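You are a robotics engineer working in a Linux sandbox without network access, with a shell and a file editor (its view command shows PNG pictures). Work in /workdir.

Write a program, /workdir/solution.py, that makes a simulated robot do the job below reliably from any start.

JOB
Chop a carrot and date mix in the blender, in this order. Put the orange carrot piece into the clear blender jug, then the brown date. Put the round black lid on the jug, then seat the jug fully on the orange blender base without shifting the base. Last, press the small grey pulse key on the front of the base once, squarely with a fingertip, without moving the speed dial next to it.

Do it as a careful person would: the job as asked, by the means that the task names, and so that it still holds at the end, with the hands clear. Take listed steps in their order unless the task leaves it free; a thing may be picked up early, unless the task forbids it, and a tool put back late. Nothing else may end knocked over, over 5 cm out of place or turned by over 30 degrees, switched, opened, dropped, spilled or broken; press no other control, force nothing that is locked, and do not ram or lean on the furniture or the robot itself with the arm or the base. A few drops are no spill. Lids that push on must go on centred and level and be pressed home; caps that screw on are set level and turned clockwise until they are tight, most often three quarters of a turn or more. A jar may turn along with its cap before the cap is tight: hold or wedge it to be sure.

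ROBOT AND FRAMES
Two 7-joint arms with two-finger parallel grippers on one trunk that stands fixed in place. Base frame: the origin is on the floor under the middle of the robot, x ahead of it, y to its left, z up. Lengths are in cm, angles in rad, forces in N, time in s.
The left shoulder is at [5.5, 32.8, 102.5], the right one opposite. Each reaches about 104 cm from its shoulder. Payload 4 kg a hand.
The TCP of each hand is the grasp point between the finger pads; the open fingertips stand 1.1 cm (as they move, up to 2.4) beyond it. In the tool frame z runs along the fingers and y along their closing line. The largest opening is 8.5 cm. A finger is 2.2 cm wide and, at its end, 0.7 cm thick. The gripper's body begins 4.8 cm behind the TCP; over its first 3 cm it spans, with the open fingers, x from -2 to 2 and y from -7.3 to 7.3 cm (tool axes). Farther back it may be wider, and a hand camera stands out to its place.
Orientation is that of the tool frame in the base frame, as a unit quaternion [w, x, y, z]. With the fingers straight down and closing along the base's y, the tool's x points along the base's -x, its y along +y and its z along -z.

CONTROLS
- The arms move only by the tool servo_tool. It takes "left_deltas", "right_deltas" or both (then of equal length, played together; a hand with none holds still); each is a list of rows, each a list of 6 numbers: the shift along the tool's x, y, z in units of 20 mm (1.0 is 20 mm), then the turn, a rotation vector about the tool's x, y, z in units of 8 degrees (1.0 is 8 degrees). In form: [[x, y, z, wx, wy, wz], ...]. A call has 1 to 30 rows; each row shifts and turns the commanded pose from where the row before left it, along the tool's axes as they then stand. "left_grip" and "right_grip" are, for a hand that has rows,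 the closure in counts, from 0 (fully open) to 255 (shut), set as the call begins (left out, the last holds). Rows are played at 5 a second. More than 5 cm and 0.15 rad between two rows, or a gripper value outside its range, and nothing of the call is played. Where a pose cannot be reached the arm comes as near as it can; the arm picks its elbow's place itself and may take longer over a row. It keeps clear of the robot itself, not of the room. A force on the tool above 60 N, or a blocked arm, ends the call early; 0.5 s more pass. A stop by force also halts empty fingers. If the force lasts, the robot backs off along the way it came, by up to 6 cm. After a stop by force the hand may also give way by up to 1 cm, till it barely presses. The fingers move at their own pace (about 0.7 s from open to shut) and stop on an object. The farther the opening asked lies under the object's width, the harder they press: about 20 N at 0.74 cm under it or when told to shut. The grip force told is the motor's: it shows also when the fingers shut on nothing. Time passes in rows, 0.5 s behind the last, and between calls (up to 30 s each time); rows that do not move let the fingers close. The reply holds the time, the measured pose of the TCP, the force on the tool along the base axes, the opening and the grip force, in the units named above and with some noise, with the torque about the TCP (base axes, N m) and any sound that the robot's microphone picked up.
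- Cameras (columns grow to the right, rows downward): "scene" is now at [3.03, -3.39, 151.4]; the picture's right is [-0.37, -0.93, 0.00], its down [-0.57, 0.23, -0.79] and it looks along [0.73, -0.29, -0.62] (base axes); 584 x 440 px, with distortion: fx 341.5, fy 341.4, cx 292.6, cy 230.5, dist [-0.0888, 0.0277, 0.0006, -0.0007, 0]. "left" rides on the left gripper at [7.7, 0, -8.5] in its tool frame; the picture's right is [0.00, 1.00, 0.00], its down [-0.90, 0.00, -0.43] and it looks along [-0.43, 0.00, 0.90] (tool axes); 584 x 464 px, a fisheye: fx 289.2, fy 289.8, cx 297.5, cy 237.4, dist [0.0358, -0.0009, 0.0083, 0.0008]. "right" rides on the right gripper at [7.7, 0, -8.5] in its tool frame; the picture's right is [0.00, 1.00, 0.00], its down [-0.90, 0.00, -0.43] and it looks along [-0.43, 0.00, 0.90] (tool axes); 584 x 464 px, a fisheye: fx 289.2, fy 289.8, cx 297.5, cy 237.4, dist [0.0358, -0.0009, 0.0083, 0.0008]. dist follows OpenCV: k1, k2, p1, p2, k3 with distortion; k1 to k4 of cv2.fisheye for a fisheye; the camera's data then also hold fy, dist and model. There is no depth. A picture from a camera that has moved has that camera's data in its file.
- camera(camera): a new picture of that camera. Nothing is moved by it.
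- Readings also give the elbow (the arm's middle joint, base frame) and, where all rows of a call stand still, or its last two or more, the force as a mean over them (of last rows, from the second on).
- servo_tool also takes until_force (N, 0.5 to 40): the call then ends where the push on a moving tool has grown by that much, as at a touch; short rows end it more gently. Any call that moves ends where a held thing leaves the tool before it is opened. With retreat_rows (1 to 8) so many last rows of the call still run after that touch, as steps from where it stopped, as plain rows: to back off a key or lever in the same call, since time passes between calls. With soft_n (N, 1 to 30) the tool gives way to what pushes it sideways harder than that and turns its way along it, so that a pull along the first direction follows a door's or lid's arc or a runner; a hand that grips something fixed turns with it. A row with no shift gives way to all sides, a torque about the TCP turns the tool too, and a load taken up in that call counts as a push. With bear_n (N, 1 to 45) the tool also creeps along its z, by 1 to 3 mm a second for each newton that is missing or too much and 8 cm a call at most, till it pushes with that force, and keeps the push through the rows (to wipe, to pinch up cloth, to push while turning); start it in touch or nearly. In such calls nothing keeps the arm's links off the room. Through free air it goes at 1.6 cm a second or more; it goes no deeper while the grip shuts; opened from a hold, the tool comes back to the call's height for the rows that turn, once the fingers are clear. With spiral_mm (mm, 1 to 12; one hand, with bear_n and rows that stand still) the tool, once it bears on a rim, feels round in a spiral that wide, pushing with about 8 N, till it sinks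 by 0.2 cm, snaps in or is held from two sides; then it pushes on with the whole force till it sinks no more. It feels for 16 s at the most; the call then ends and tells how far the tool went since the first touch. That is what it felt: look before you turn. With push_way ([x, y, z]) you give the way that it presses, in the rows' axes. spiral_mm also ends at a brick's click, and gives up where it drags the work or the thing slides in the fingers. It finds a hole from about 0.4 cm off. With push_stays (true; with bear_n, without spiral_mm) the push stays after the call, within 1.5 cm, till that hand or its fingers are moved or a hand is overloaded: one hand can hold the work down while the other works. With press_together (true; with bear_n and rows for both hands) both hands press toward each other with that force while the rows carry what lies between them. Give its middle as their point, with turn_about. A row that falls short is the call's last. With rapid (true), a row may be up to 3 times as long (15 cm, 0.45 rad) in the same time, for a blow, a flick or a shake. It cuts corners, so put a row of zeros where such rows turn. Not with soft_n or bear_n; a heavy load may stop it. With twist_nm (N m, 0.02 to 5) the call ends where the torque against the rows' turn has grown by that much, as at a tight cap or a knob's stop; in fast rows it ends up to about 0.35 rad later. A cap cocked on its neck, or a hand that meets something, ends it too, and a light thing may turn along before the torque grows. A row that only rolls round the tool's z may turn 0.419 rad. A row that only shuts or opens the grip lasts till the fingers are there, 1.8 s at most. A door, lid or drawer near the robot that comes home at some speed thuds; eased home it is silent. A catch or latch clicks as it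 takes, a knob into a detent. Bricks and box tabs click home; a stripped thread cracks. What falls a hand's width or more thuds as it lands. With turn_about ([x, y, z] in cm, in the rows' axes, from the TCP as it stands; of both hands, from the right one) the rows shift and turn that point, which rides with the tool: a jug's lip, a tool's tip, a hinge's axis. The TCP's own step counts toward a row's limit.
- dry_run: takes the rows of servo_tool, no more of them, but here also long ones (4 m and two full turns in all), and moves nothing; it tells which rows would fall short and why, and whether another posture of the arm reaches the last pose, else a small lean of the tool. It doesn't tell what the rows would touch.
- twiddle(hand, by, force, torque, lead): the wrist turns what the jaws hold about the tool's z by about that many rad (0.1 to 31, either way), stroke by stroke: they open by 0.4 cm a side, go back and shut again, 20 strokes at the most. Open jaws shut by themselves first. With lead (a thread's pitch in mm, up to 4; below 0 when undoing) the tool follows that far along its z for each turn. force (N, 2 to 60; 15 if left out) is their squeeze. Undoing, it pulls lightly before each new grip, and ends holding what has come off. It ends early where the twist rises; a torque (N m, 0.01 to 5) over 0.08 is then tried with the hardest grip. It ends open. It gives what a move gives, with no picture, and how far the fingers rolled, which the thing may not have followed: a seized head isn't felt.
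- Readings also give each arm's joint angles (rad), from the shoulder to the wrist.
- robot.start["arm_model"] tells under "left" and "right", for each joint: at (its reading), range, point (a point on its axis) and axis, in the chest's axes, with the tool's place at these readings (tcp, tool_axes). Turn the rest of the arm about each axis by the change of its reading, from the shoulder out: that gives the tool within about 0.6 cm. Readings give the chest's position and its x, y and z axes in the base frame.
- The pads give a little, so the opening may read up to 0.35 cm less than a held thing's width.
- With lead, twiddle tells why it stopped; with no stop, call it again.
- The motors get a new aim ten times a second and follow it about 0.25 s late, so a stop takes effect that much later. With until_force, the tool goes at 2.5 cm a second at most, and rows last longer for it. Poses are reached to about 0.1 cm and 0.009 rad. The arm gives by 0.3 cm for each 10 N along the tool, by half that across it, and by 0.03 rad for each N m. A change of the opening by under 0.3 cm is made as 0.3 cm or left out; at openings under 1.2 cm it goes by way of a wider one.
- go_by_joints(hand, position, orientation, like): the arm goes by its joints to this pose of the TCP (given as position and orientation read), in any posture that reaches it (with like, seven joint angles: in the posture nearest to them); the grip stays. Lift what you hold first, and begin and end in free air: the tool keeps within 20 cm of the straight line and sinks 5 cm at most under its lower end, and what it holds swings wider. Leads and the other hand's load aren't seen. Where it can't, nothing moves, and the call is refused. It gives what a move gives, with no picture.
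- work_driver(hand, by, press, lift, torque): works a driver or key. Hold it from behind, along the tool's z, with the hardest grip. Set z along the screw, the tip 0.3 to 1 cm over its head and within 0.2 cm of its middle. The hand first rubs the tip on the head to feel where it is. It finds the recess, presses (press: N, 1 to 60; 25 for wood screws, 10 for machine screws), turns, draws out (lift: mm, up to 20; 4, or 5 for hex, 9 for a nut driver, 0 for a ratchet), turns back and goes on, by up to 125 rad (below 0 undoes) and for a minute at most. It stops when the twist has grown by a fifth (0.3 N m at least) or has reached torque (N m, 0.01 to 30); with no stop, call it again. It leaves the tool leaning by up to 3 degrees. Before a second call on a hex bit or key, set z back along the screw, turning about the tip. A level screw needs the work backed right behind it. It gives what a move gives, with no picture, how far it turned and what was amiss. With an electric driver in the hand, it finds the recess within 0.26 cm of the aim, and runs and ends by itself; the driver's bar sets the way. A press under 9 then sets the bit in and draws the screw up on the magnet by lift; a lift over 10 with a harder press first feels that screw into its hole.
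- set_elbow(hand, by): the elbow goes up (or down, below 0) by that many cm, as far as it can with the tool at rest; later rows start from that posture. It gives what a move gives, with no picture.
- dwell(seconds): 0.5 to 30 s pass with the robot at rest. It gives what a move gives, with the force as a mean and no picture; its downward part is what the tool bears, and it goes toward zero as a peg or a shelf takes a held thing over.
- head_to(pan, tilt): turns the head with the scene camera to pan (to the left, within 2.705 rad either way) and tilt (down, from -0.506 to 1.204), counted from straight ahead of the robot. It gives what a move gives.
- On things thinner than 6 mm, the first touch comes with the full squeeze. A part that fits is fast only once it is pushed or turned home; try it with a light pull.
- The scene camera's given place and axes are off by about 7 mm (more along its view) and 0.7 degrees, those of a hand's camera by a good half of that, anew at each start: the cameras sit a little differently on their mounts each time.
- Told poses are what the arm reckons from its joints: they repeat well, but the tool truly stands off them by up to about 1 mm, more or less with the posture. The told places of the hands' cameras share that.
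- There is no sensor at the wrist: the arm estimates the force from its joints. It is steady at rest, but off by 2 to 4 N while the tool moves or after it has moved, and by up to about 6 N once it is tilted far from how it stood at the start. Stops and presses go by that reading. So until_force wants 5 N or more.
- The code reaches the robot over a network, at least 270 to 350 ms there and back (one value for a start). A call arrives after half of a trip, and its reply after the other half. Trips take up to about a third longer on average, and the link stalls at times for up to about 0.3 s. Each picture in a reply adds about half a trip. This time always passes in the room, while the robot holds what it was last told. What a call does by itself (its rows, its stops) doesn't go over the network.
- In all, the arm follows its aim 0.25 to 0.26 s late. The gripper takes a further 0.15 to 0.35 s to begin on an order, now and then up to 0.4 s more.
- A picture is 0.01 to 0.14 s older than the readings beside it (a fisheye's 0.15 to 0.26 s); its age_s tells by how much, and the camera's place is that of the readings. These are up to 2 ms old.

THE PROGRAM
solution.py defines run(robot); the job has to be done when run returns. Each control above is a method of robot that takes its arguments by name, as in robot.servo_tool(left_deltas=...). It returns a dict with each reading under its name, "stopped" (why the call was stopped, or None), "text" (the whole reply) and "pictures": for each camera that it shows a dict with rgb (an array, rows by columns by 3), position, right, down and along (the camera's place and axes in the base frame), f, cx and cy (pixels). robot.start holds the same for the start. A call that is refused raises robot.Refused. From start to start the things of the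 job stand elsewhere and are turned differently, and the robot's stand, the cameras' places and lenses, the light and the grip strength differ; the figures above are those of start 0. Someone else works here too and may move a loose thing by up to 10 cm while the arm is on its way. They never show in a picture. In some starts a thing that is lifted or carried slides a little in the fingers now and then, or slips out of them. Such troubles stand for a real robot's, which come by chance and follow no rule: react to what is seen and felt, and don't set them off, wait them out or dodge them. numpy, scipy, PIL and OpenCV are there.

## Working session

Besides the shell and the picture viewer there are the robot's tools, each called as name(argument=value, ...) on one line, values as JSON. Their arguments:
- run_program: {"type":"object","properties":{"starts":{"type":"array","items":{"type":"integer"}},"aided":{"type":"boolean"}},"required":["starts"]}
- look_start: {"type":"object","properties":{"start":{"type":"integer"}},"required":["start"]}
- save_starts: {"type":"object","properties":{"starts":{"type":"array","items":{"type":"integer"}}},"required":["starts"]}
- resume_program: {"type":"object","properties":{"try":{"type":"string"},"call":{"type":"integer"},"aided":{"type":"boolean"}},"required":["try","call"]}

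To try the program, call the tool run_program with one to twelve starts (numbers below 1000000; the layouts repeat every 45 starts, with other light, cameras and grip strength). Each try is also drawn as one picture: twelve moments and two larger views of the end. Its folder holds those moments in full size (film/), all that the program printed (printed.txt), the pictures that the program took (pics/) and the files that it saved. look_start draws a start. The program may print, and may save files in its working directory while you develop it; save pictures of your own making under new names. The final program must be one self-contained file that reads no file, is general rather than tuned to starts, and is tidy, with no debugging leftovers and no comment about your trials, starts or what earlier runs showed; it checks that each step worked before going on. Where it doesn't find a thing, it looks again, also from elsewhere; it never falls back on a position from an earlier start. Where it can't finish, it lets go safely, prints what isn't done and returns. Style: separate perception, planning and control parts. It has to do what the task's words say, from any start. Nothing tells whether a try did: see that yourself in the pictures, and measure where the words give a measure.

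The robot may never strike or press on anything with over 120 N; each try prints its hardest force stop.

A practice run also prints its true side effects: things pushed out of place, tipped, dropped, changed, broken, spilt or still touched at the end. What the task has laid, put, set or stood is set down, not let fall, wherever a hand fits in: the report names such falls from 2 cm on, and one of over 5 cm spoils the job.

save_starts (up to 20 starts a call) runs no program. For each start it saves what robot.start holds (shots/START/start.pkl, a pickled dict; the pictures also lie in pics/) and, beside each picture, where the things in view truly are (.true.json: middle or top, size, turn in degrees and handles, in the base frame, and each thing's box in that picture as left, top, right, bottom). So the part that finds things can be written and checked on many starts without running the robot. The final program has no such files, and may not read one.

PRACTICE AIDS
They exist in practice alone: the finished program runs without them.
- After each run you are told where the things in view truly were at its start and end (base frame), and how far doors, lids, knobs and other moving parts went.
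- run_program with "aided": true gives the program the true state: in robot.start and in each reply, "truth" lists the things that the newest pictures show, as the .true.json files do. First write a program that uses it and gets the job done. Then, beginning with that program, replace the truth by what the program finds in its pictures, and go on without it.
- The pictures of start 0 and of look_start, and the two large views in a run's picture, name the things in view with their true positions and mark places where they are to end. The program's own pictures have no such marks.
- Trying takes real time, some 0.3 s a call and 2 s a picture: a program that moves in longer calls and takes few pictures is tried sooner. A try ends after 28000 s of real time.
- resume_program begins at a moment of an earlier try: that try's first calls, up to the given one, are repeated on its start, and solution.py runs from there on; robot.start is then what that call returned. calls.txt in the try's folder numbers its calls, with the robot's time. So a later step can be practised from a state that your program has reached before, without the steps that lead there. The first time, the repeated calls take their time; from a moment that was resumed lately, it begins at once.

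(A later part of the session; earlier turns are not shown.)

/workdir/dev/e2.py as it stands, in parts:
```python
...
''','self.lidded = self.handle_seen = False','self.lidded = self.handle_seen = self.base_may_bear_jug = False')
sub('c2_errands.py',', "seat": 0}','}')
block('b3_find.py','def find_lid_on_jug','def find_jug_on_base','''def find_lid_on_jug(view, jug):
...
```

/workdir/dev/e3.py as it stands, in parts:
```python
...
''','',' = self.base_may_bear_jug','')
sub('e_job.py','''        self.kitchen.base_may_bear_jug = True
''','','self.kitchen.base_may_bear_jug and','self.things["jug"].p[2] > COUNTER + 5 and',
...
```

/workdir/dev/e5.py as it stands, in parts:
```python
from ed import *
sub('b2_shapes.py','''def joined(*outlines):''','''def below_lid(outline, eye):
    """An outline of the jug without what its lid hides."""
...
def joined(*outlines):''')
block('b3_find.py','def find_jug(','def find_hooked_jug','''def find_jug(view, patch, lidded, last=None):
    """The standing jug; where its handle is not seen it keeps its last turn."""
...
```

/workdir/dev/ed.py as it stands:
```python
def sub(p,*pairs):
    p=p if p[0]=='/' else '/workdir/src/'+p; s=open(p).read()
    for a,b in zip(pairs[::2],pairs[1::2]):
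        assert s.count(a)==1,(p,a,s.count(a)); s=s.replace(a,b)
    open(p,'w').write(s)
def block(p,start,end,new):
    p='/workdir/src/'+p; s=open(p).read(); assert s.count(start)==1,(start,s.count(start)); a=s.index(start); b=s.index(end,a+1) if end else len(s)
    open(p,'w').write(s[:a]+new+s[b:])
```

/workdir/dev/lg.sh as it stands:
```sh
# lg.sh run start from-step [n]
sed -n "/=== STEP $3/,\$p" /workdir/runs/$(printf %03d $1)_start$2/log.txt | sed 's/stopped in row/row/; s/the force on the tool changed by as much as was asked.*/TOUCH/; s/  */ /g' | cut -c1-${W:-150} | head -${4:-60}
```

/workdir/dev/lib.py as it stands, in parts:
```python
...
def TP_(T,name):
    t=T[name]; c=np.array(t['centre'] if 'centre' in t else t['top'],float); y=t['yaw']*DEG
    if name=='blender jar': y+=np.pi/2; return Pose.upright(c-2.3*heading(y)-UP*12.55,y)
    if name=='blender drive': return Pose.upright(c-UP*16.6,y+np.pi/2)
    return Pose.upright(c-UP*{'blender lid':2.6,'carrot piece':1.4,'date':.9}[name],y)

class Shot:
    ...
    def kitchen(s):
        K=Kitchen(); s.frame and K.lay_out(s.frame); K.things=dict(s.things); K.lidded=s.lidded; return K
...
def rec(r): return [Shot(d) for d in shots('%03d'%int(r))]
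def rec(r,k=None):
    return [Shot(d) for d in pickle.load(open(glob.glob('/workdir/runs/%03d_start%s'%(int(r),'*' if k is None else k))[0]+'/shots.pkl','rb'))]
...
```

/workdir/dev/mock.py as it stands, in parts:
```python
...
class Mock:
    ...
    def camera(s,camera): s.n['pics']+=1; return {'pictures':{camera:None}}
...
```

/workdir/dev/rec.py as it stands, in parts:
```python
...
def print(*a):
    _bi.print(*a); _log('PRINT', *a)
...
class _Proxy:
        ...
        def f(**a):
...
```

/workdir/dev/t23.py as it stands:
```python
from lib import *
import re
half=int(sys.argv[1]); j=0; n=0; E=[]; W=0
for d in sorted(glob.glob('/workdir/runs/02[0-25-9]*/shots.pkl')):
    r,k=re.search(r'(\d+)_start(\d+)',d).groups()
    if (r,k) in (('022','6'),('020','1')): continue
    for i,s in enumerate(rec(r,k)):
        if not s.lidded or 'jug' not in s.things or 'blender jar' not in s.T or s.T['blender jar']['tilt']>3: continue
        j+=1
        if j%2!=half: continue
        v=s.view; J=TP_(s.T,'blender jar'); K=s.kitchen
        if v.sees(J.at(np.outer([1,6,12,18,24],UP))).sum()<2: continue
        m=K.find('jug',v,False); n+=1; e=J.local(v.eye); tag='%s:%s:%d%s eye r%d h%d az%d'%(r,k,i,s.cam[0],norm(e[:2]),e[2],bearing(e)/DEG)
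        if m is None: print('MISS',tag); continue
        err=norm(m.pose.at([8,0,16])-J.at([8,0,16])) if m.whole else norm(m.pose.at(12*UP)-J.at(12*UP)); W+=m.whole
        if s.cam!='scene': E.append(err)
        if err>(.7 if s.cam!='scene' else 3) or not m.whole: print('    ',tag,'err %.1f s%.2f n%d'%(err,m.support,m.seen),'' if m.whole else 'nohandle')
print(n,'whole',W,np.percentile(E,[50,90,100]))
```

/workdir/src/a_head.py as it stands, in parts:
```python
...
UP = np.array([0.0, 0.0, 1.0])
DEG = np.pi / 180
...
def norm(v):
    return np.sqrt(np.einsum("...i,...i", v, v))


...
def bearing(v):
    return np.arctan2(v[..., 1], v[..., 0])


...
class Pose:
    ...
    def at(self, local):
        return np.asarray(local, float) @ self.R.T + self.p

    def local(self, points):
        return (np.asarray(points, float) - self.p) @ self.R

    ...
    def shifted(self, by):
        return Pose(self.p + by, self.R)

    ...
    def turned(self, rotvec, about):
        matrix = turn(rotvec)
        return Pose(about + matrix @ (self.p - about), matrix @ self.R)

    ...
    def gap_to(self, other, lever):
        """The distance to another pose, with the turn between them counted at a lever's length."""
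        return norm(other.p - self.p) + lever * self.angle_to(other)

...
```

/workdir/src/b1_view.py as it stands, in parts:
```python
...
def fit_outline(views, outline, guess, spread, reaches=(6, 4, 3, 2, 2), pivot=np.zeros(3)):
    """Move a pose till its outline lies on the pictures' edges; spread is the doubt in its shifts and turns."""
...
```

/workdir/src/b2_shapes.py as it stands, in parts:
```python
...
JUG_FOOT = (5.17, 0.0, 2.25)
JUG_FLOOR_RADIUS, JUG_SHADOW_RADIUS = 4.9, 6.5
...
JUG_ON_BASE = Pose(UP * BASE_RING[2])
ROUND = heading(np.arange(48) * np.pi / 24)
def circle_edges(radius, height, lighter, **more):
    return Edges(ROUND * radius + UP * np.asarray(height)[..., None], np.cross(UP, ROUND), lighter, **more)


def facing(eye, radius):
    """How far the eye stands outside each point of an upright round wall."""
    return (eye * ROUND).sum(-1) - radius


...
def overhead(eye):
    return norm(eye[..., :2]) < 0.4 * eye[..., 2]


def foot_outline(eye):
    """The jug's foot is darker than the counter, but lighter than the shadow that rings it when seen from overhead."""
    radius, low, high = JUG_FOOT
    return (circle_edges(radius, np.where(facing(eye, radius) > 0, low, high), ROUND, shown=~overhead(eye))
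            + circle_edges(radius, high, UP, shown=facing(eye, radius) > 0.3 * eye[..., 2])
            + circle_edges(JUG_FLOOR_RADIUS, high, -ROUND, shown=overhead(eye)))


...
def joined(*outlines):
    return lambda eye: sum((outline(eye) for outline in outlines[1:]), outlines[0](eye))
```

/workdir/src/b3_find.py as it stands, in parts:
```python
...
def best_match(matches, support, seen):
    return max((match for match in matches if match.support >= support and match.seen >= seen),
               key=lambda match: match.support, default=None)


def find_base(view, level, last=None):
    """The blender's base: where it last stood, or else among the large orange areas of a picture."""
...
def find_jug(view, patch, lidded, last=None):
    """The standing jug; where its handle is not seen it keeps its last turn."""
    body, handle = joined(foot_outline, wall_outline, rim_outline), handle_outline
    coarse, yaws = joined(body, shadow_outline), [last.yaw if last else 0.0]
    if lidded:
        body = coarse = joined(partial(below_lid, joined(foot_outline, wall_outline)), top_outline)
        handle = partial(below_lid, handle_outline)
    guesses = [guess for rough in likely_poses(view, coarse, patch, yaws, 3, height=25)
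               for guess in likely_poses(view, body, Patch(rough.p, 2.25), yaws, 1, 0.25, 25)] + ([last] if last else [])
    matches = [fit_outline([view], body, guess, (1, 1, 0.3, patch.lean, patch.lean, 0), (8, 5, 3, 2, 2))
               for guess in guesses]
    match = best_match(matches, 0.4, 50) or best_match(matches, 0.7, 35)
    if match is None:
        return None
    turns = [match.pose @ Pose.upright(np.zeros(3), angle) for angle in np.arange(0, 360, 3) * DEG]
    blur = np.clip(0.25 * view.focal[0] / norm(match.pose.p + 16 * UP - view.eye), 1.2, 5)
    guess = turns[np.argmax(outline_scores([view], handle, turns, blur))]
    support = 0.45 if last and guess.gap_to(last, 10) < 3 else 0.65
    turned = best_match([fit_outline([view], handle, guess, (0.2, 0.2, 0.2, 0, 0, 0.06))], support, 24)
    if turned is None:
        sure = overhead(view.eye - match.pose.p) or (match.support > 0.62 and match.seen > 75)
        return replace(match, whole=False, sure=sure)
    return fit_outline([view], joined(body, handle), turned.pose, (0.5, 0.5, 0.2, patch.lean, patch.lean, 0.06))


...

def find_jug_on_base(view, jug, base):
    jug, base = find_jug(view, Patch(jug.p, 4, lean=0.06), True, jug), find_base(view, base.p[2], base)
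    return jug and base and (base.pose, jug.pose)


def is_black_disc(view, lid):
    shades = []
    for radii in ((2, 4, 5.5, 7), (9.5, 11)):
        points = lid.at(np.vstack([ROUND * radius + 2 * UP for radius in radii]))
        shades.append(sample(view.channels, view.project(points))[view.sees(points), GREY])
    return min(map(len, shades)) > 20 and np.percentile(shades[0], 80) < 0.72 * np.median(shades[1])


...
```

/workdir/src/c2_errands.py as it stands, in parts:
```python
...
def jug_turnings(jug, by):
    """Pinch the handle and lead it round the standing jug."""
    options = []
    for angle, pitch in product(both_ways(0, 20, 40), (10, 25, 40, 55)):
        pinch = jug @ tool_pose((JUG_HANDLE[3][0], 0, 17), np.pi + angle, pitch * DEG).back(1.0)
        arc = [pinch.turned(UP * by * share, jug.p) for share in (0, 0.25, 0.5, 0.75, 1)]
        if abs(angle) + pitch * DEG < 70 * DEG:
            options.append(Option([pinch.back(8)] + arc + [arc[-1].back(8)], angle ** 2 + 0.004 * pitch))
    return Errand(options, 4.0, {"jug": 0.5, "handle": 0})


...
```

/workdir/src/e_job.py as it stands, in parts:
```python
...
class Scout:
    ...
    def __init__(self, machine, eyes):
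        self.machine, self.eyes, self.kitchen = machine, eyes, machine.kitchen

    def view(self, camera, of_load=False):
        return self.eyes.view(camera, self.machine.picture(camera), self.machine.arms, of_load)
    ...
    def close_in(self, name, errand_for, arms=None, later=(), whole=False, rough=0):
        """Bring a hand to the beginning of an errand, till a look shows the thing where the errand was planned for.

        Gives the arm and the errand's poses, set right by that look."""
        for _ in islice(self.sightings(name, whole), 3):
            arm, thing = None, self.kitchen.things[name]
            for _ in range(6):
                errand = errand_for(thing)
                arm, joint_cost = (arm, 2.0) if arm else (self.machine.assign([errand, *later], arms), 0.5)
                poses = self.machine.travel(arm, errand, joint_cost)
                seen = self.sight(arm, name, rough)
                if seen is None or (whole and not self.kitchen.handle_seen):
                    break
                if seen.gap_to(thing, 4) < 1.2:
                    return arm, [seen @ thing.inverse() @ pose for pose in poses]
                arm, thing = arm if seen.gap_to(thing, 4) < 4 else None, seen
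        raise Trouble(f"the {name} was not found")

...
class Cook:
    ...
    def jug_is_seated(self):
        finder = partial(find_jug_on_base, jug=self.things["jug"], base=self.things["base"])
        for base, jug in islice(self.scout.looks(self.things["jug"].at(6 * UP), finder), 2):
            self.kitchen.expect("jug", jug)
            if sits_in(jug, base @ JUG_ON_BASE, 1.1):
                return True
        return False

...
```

View /workdir/dev/v.png

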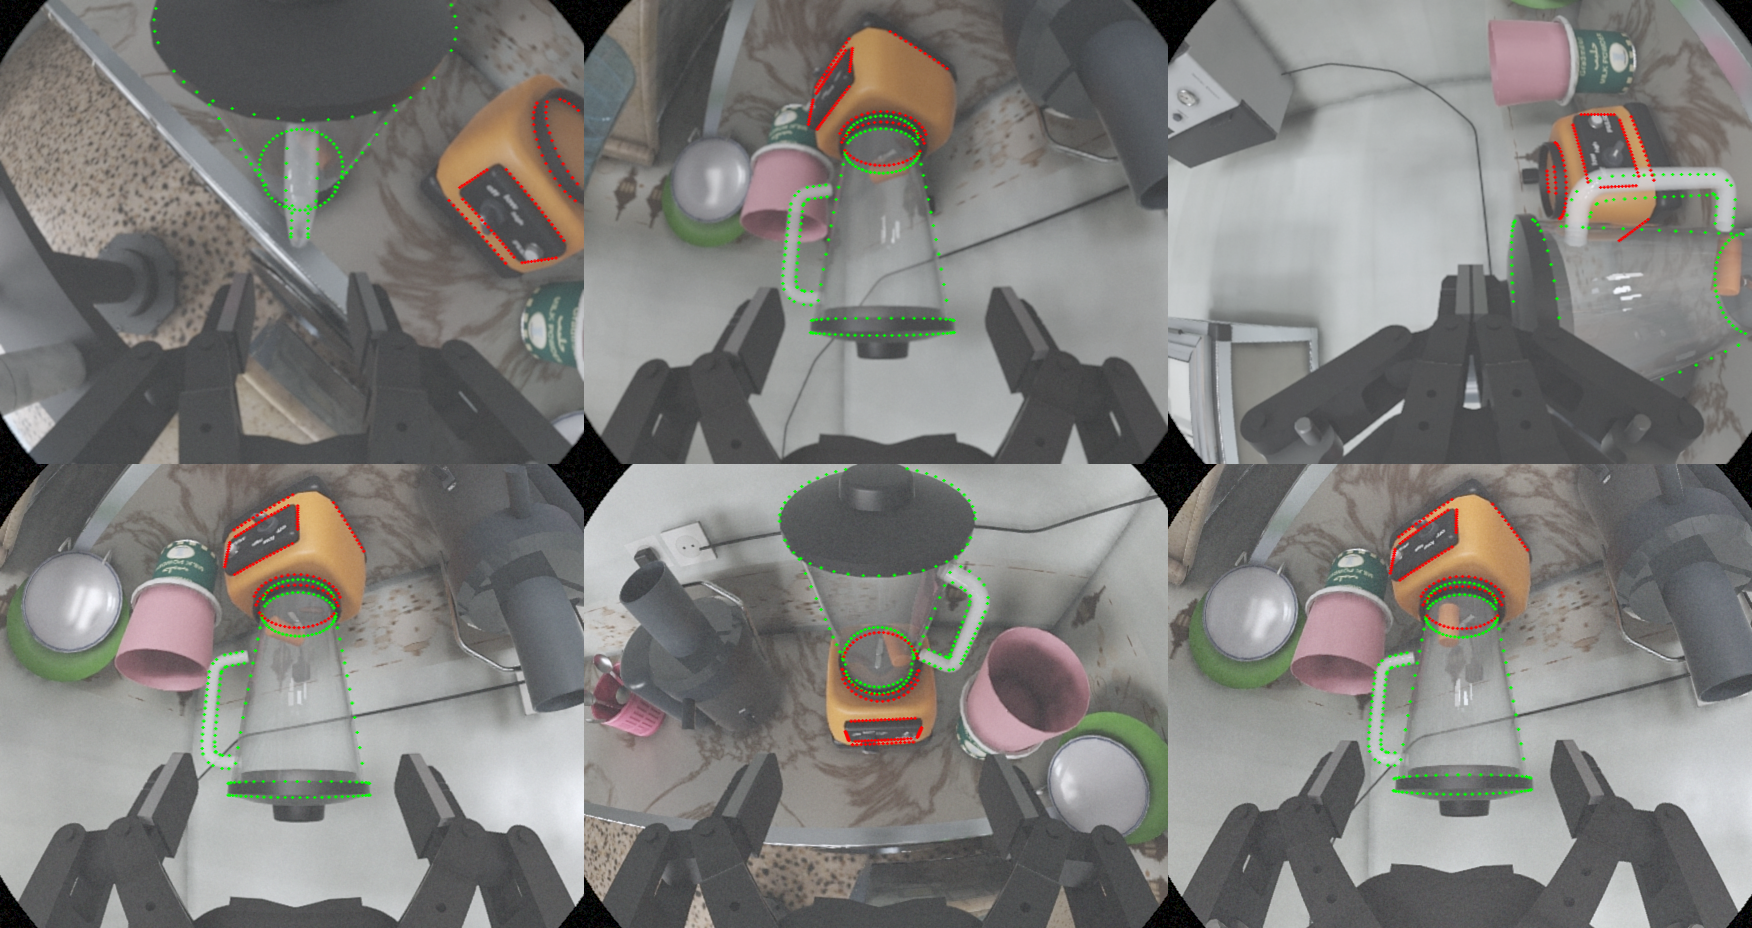

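```bash
cd /workdir/dev; cat > e6.py <<'EOF'
from ed import *
sub('b2_shapes.py','''def foot_outline(eye):
    """The jug's foot is darker than the counter, but lighter than the shadow that rings it when seen from overhead."""
    radius, low, high = JUG_FOOT
    return (circle_edges(radius, np.where(facing(eye, radius) > 0, low, high), ROUND, shown=~overhead(eye))
            + circle_edges(radius, high, UP, shown=facing(eye, radius) > 0.3 * eye[..., 2])
            + circle_edges(JUG_FLOOR_RADIUS, high, -ROUND, shown=overhead(eye)))
''','''def foot_outline(eye, lidded=False):
    """The jug's foot is darker than the counter, but lighter than the shadow that rings it when seen through the mouth."""
    radius, low, high = JUG_FOOT
    through_mouth = overhead(eye) & (not lidded)
    return (circle_edges(radius, np.where(facing(eye, radius) > 0, low, high), ROUND, shown=~through_mouth)
            + circle_edges(radius, high, UP, shown=facing(eye, radius) > 0.3 * eye[..., 2])
            + circle_edges(JUG_FLOOR_RADIUS, high, -ROUND, shown=through_mouth))
''')
sub('b3_find.py','joined(partial(below_lid, joined(foot_outline, wall_outline)), top_outline)','joined(partial(below_lid, joined(partial(foot_outline, lidded=True), wall_outline)), top_outline)',
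'''    match = best_match(matches, 0.4, 50) or best_match(matches, 0.7, 35)
''','''    plain = best_match(matches, 0.4, 50) or best_match(matches, 0.7, 35)
    match = plain or (last and best_match(matches[-1:], 0.3, 50))
''','return replace(match, whole=False, sure=sure)','return plain and replace(match, whole=False, sure=sure)')
block('b3_find.py','def find_jug_on_base','def is_black_disc','''def find_jug_on_base(view, jug, base):
    """The poses of the base and of the jug on it, whose foot is hidden in the ring."""
    outline = joined(partial(below_lid, joined(wall_outline, handle_outline)), top_outline)
    jug = best_match([fit_outline([view], outline, jug.turned(UP * swing, jug.p).shifted(UP * lift),
                                  (1, 1, 0.7, 0.05, 0.05, 0.1), (10, 6, 4, 3, 2, 2))
                      for swing in (0, -0.12, 0.12) for lift in (0, 1.5)], 0.5, 60)
    base = find_base(view, base.p[2], base)
    return jug and base and (base.pose, jug.pose)


''')
sub('c2_errands.py','angle ** 2 + 0.004 * pitch','angle ** 2 + (pitch / 60) ** 2')
sub('e_job.py','self.things["jug"].at(6 * UP), finder), 2)','self.things["jug"].at(10 * UP), finder, (48, 45, 52), 36), 2)',
'''        self.machine, self.eyes, self.kitchen = machine, eyes, machine.kitchen
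''','''        self.machine, self.eyes, self.kitchen = machine, eyes, machine.kitchen
        self.blind_poses = []
''','''                errand = errand_for(thing)
''','''                errand = errand_for(thing)
                for option, pose in product(errand.options, self.blind_poses):
                    option.cost += option.poses[0].gap_to(pose, 20) < 6
''','''                if seen is None or (whole and not self.kitchen.handle_seen):
''','''                if seen is None or (whole and not self.kitchen.handle_seen):
                    self.blind_poses.append(arm.pose)
''')
EOF
./py e6.py; (./py t23.py 0 > o0.txt 2>&1 & ./py t23.py 1 > o1.txt 2>&1; wait); cat o0.txt o1.txt | grep -v "r1[78] h1[45]\| h4[2-9] \| h-*[0-9] "; cat > t24.py <<'EOF'
from lib import *
import re
for d in sorted(glob.glob('/workdir/runs/0[2-9]*/log.txt')):
    r,k=re.search(r'(\d+)_start(\d+)',d).groups()
    if r in('023','024'): continue
    for i,s in enumerate(rec(r,k)):
        if s.cam!='scene' and 'jug' in s.things and s.things['jug'].p[2]>95 and 'blender jar' in s.T and s.step=='seat_jug':
            J=TP_(s.T,'blender jar'); e=J.local(s.camera.p); f=find_jug_on_base(s.view,s.things['jug'],s.things['base'])
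            print(r,k,i,'r%d h%d az%d'%(norm(e[:2]),e[2],bearing(e)/DEG),f and ('off',f[1].p-f[0].at(JUG_ON_BASE.p),'err',f[1].p-J.p,'tilt %.1f'%(f[1].tilt/DEG)))
EOF
./py t24.py
```

```text
     021:2:27l eye r15 h37 az-131 err 0.3 s0.71 n89 nohandle
MISS 022:15:31r eye r16 h36 az70
MISS 022:15:37r eye r14 h36 az72
MISS 025:1:22r eye r23 h35 az56
86 whole 63 [0.26 0.49 0.82]
     025:33:24r eye r34 h27 az-85 err 0.8 s0.47 n186 
80 whole 62 [0.23 0.54 1.03]
021 2 37 r31 h32 az-96 ('off', array([ 0.12,  0.09, -0.06]), 'err', array([ 0.21, -0.37,  0.18]), 'tilt 0.3')
022 1 29 r32 h26 az-76 ('off', array([-0.53,  0.28, -0.21]), 'err', array([-0.3 ,  0.07, -0.17]), 'tilt 0.9')
022 1 30 r22 h38 az-16 ('off', array([-0.72,  0.26,  0.34]), 'err', array([-0.29,  0.03, -0.19]), 'tilt 0.7')
022 26 29 r33 h27 az-67 ('off', array([-0.07,  0.49, -0.21]), 'err', array([-0.02,  0.11, -0.22]), 'tilt 1.6')
022 4 61 r33 h27 az-85 ('off', array([ 0.36, -0.39, -0.1 ]), 'err', array([ 0.41, -0.49, -0.  ]), 'tilt 0.9')
025 0 35 r30 h31 az-58 ('off', array([-0.15,  0.4 , -0.02]), 'err', array([-0.02,  0.14, -0.04]), 'tilt 0.5')
025 15 31 r30 h31 az-49 ('off', array([-0.37, -0.24, -0.11]), 'err', array([-0.11,  0.31,  0.02]), 'tilt 0.5')
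025 33 24 r34 h27 az-85 ('off', array([ 0.69, -0.91, -0.35]), 'err', array([ 0.78, -0.81, -0.34]), 'tilt 1.9')
025 42 28 r33 h27 az-62 ('off', array([-0.33,  0.33, -0.09]), 'err', array([-0.19,  0.31, -0.07]), 'tilt 1.2')
025 44 24 r33 h26 az-83 ('off', array([ 0.83, -0.82, -0.15]), 'err', array([ 0.95, -1.18, -0.23]), 'tilt 1.0')
025 44 25 r22 h38 az-53 None
025 6 29 r31 h31 az-64 ('off', array([ 0.01, -0.22, -0.32]), 'err', array([-0.29,  0.16, -0.09]), 'tilt 0.7')
```

```bash
cd /workdir/dev; W=150 sh lg.sh 25 0 put_lid_on 62 | grep -v "see .* \(base\)"; W=150 sh lg.sh 25 15 put_lid_on 32 | grep -v "see .* \(base\)"
```

```text
 112 === STEP put_lid_on
 112 plan R cost 0.52 (0.31) lead 3 route None yaw 17 pitch 71 [-2.21 -0.52 -2.16 1.66 -0.64 0.94 0.59]
 124 R servo 29 [-21.4 42.1 12.9] F [-0.1 0.7 0.9] w 8.51
 124 PIC 18 right eye [-16.9 43.7 23.6]
 124 see 18 r jug s0.67 n62 nohandle err [-0.01 0. -0.02] -4deg
 124 see 18 r lid s0.88 n48 err [-0.02 0.05 0.11]
 129 R servo 18 force=8.0 [-19.2 43. 6.6] F [0.2 0. 2.8] w 8.51 !! row 17 (right hand): TOUCH
 129 PRINT Trouble: a finger met something on the way to the lid.
 131 R servo 6 [-21.4 42.4 13. ] F [ 0.9 -1.8 1.1] w 8.51
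 131 plan R cost 0.42 (0.31) lead 3 route None yaw 17 pitch 71 [-2.19 -0.54 -2.14 1.65 -0.66 0.96 0.6 ]
 133 R servo 4 [-21.3 42.4 13. ] F [ 2.2 -0.5 1.3] w 8.51
 133 PIC 19 right eye [-16.8 43.9 23.8]
 133 see 19 r jug s0.67 n62 nohandle err [-0. -0.01 -0.03] -4deg
 133 see 19 r lid s0.95 n43 err [0.03 0.02 0.01]
 133 plan R cost 0.81 (0.26) lead 3 route None yaw -22 pitch 71 [-2.09 -0.71 -1.88 1.57 -0.66 1.06 -0.08]
 139 R servo 9 [-19.9 38. 13.1] F [-1. -0.9 2.2] w 8.51
 139 PIC 20 right eye [-15.5 36.4 23.9]
 139 see 20 r jug s0.67 n72 nohandle err [-0.02 0.07 -0.07] -4deg
 139 see 20 r lid s0.95 n48 err [ 0.02 0.02 -0.05]
 144 R servo 19 force=8.0 [-17.7 37. 5.5] F [ 0.2 -2.1 1.1] w 8.51
 147 R servo 7 _grip=255 [-17.7 37. 5.6] F [0.7 0.8 2.3] w 5.83
 149 R servo 5 [-17.6 37. 10.3] F [-0.3 0.2 1.1] w 5.83
 149 plan R cost 0.49 (0.14) lead 1 route None yaw -18 pitch 72 [-2.14 -0.65 -1.87 0.75 -0.57 1.77 -0.4 ]
 153 R servo 11 [-21.3 50.2 35.3] F [ 0.8 -0.6 -0.6] w 5.83
 153 PIC 21 right eye [-16.7 48.9 46. ]
 153 see 21 r jug s0.77 n125 err [ 0.03 0.06 -0.01] -0deg
 159 R servo 21 [-19. 21.2 35.4] F [ 0.8 -0.8 0.3] w 5.72
 159 PIC 22 right eye [-14.2 20.2 46.1]
 159 HELD 22 find_held_lid s0.88 n38 err [-0.15 0.07 0.02] tilt 2.1/1
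 162 R servo 8 [-18.9 21.2 33.3] F [ 0. -1. 0.7] w 5.72
 162 PIC 23 scene eye [-73.4 57.2 66.2]
 162 see 23 s jug s0.63 n88 nohandle err [-0.02 -0.06 0.03] -0deg
 162 PIC 24 right eye [-15.7 20.5 44.6]
 162 HELD 24 find_held_lid s0.85 n38 err [-0. -0.03 -0.01] tilt 8.0/7
 170 R servo 26 force=8.0 [-19.2 21.2 30. ] F [-0.6 -1.7 2. ] w 5.72
 172 R servo 20 force=12.0 [-19.2 21.1 29.7] F [ 1.3 -0.1 0.6] w 5.68 !! row 10 (right hand): TOUCH
 175 R servo 7 _grip=0 [-19.1 21.2 29.7] F [1.9 0. 0.9] w 8.51
 178 R servo 7 [-21.6 21.7 37.4] F [ 0.2 -1.6 -0.1] w 8.51
 178 PIC 25 right eye [-17. 20.6 48.2]
 178 SITS True [ 0.01 -0.03 0.02] tilt 0.3 [('blender lid', [59.2, -36.4, 111.3], 0), ('blender jar mouth', [59.2, -36.4, 109.9], None), ('blender dri
 178 === STEP seat_jug
 178 plan R cost 0.74 (0.01) lead None route 2 yaw -32 pitch 58 [-0.39 0.64 -0.43 0.78 0.48 1.27 2.69]
 182 R JOINTS err 0.11 q [-1.72 -0.07 -1.19 0.78 -0.23 1.53 1.07] [-30.8 12.7 62.2] F [ 0.2 -1.5 -0.5] w 8.51
 188 R JOINTS err 0.03 q [-0.39 0.64 -0.43 0.78 0.48 1.27 2.69] [-5.6 3.6 31. ] F [-0.6 -0.8 0.2] w 8.51
 188 plan R cost 0.05 (0.01) lead 1 route None yaw -32 pitch 58 [-0.4 0.64 -0.46 0.78 0.51 1.27 2.69]
 190 R servo 2 [-5.6 3.7 31. ] F [-0.6 -1.5 0.3] w 8.51
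 190 PIC 26 right eye [-15.2 9.6 34.5]
 194 R servo 7 _grip=135 [-5.6 3.6 31. ] F [-0.6 -1.6 0.3] w 4.05
 194 plan R cost 0.32 (0.22) lead 3 route None yaw 44 pitch 54 [-1.04 0.3 -0.4 1.55 -0.51 1.3 1.64]
 199 R servo 22 [-30.2 10.1 24.5] F [ 1.3 -0.2 0.9] w 4.05
 199 PIC 27 right eye [-29.2 11.2 36.2]
 199 see 27 r jug s0.58 n121 err [-0.01 0.04 -0. ] -0deg
 205 R servo 19 force=8.0 [-26.8 13.3 17.9] F [ 1.4 -0.3 1.2] w 4.05
 207 R servo 7 _grip=255 [-26.9 13.3 17.9] F [ 1.3 -0.2 1.4] w 1.6
 213 R servo 25 [-29.4 17.3 17.9] F [ 1.9 -3.7 2.2] w 1.6
 216 R servo 7 _grip=135 [-29.3 17.4 17.8] F [ 1.5 -1.9 -0.7] w 4.05
 218 R servo 7 [-33.7 15.8 24.5] F [ 1.4 -0.6 1. ] w 4.05
 218 PIC 28 right eye [-32.5 16.5 36.1]
 95 === STEP put_lid_on
 95 plan L cost 0.63 (0.32) lead 3 route None yaw -20 pitch 59 [-1.98 -0.39 -2.06 1.99 -0.16 0.5 -0.42]
 101 L servo 16 [-22.3 44.3 12.3] F [-0.1 0.5 -1.4] w 8.52
 101 PIC 16 left eye [-20.2 43.2 23. ]
 101 see 16 l jug s0.66 n73 nohandle err [ 0.06 0.05 -0.07] 1deg
 101 see 16 l lid s0.93 n48 err [0.09 0.1 0.13]
 107 L servo 18 force=8.0 [-18.9 43. 5.7] F [-0.3 -0.5 -1.4] w 8.52
 110 L servo 7 _grip=255 [-18.8 43. 5.7] F [ 0.5 -1.4 0.6] w 5.88
 112 L servo 5 [-18.9 43. 10.5] F [-0.4 -0.3 -2.5] w 4.8 !! row 5 (left hand): the held thing left the tool; the commanded pose is now the measured on
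 112 plan L cost 0.16 (0.07) lead 3 route None yaw -26 pitch 60 [-1.97 -0.06 -1.96 1.46 0.08 1.15 -0.28]
 116 L servo 14 [-17. 50.1 35.1] F [ 0.6 -1.4 -3.2] w 0.0
 116 PRINT Trouble: the lid slipped out of the fingers.
 116 plan L cost 0.61 (0.38) lead 3 route None yaw 0 pitch 59 [-1.98 -0.38 -2.04 2. 0.09 0.6 -0.92]
 120 L servo 14 [-21.1 50.2 12.4] F [1.2 1.2 0.1] w 0.0
 123 L servo 7 _grip=0 [-21.1 50.2 12.4] F [1.2 1.2 0.1] w 8.48
 123 PIC 17 left eye [-18.7 50. 23.1]
 123 see 17 l lid s0.96 n43 err [0.02 0.1 0.02]
 123 plan L cost 0.53 (0.32) lead 1 route None yaw -20 pitch 59 [-2.08 -0.32 -2.2 2. 0.02 0.49 -0.57]
 126 L servo 4 [-22. 44.9 12.5] F [ 0.1 1. -3.3] w 8.48
 126 PIC 18 left eye [-19.8 43.8 23.1]
 126 see 18 l jug s0.65 n73 nohandle err [ 0.05 0.1 -0.07] 1deg
 126 see 18 l lid s0.94 n48 err [0.01 0.1 0.03]
 132 L servo 18 force=8.0 [-18.3 43.6 5.5] F [ 0.8 -0.5 0.5] w 8.48
 135 L servo 7 _grip=255 [-18.3 43.5 5.7] F [-2.3 0.5 3.4] w 5.88
 136 L servo 5 [-18.4 43.6 10.4] F [-1.6 0.3 -3.7] w 5.88
 136 plan L cost 0.19 (0.07) lead 3 route None yaw -26 pitch 59 [-2.2 -0.03 -2.23 1.48 0.14 1.14 -0.32]
 140 L servo 14 [-16.9 50.1 35.2] F [ 0.8 -0.9 -2.2] w 5.88
 140 PIC 19 left eye [-14.8 48.8 45.9]
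 140 see 19 l jug s0.80 n128 err [0.09 0.29 0.06] 0deg
 146 L servo 21 [-18.8 21.2 35.5] F [-0.9 0.4 -2.6] w 5.88
 146 PIC 20 left eye [-16.9 20. 46.3]
```

```bash
cd /workdir && wc -l src/*.py && ls dev runs | head -120
```

```text
# notes (dev only)
Room frame: origin drive xy, x toward wall, y left. th = room yaw in base frame = jar yaw-135 = drive yaw+90.
robot at (-76..-85, 54..67); th ~0+-7 (most), ~+45 (layouts 2,6,15,27,32,35,36), ~-41 (26,42)
counter z 84.9. carrot (-21.3,67.6) 3x3x5.5 along y; date varies (-26..-2, 55..79) 3.8x1.9x1.8; lid (-19,43)(up to y 53) d16 h5.2 knob z89.1
jar axis (-19,21) mouth d14 z109.9, handle dir -135deg r10.6 z100.7; drive z101.5 d11.6, base 19.6x19.8 top 102.9
key (-10.5,-4,96.4) face -10.9, travel .4; dial (-11.1,2.2,95.7) face -11.9
juicer (0.9,33.3) 23x27.4 top 120.9; basket (0,58) d14 top 98 spoons 103; bottles (-50.5,-17) d18.4 top128, (-71.5,-6) d25.6 top134
shots/0..44,47,71,90,116 saved (start.pkl + truth)
   300 src/a_head.py
   217 src/b1_view.py
   138 src/b2_shapes.py
   235 src/b3_find.py
   154 src/b4_kitchen.py
   193 src/c1_plan.py
   189 src/c2_errands.py
   207 src/d_control.py
   453 src/e_job.py
  2086 total
dev:
arm0.py
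b3_old.py
base.py
build.sh
c_plan_old.py
cam.py
ctl0.py
dates.pkl
dateset.py
e1.py
e2.py
e3.py
e4.py
e5.py
e6.py
e7.py
e8.py
ed.py
ell2_25.pkl
ell2_40.pkl
ell3_50.pkl
feas.py
grip.pkl
hang.py
learn_grip.py
learn_shape.py
lg.sh
lib.py
mall.sh
mk.sh
mock.py
mock_more.py
o0.txt
o1.txt
py
rec.py
room0.py
sheet.py
slide.py
sum.py
t1.py
t10.py
t11.py
t12.py
t13.py
t14.py
t15.py
t16.py
t17.py
t18.py
t19.py
t2.py
t20.py
t21.py
t22.py
t23.py
t24.py
t3.py
t4.py
t5.py
t6.py
t7.py
t8.py
t9.py
truth.py
v.png
x1.py

runs:
002_start1
005_start0
006_start0
007_start0
008_start0
009_start0
010_start0
011_start0
012_start0
013_start0
014_start0
015_start0
016_start0
017_start1
018_start1
018_start2
019_start0
019_start1
019_start2
019_start26
020_start0
020_start1
020_start2
020_start26
021_start1
021_start2
022_start0
022_start1
022_start15
022_start26
022_start4
022_start6
023_start15
024_start6
025_start0
025_start1
025_start15
025_start19
025_start33
025_start42
025_start44
025_start6
```

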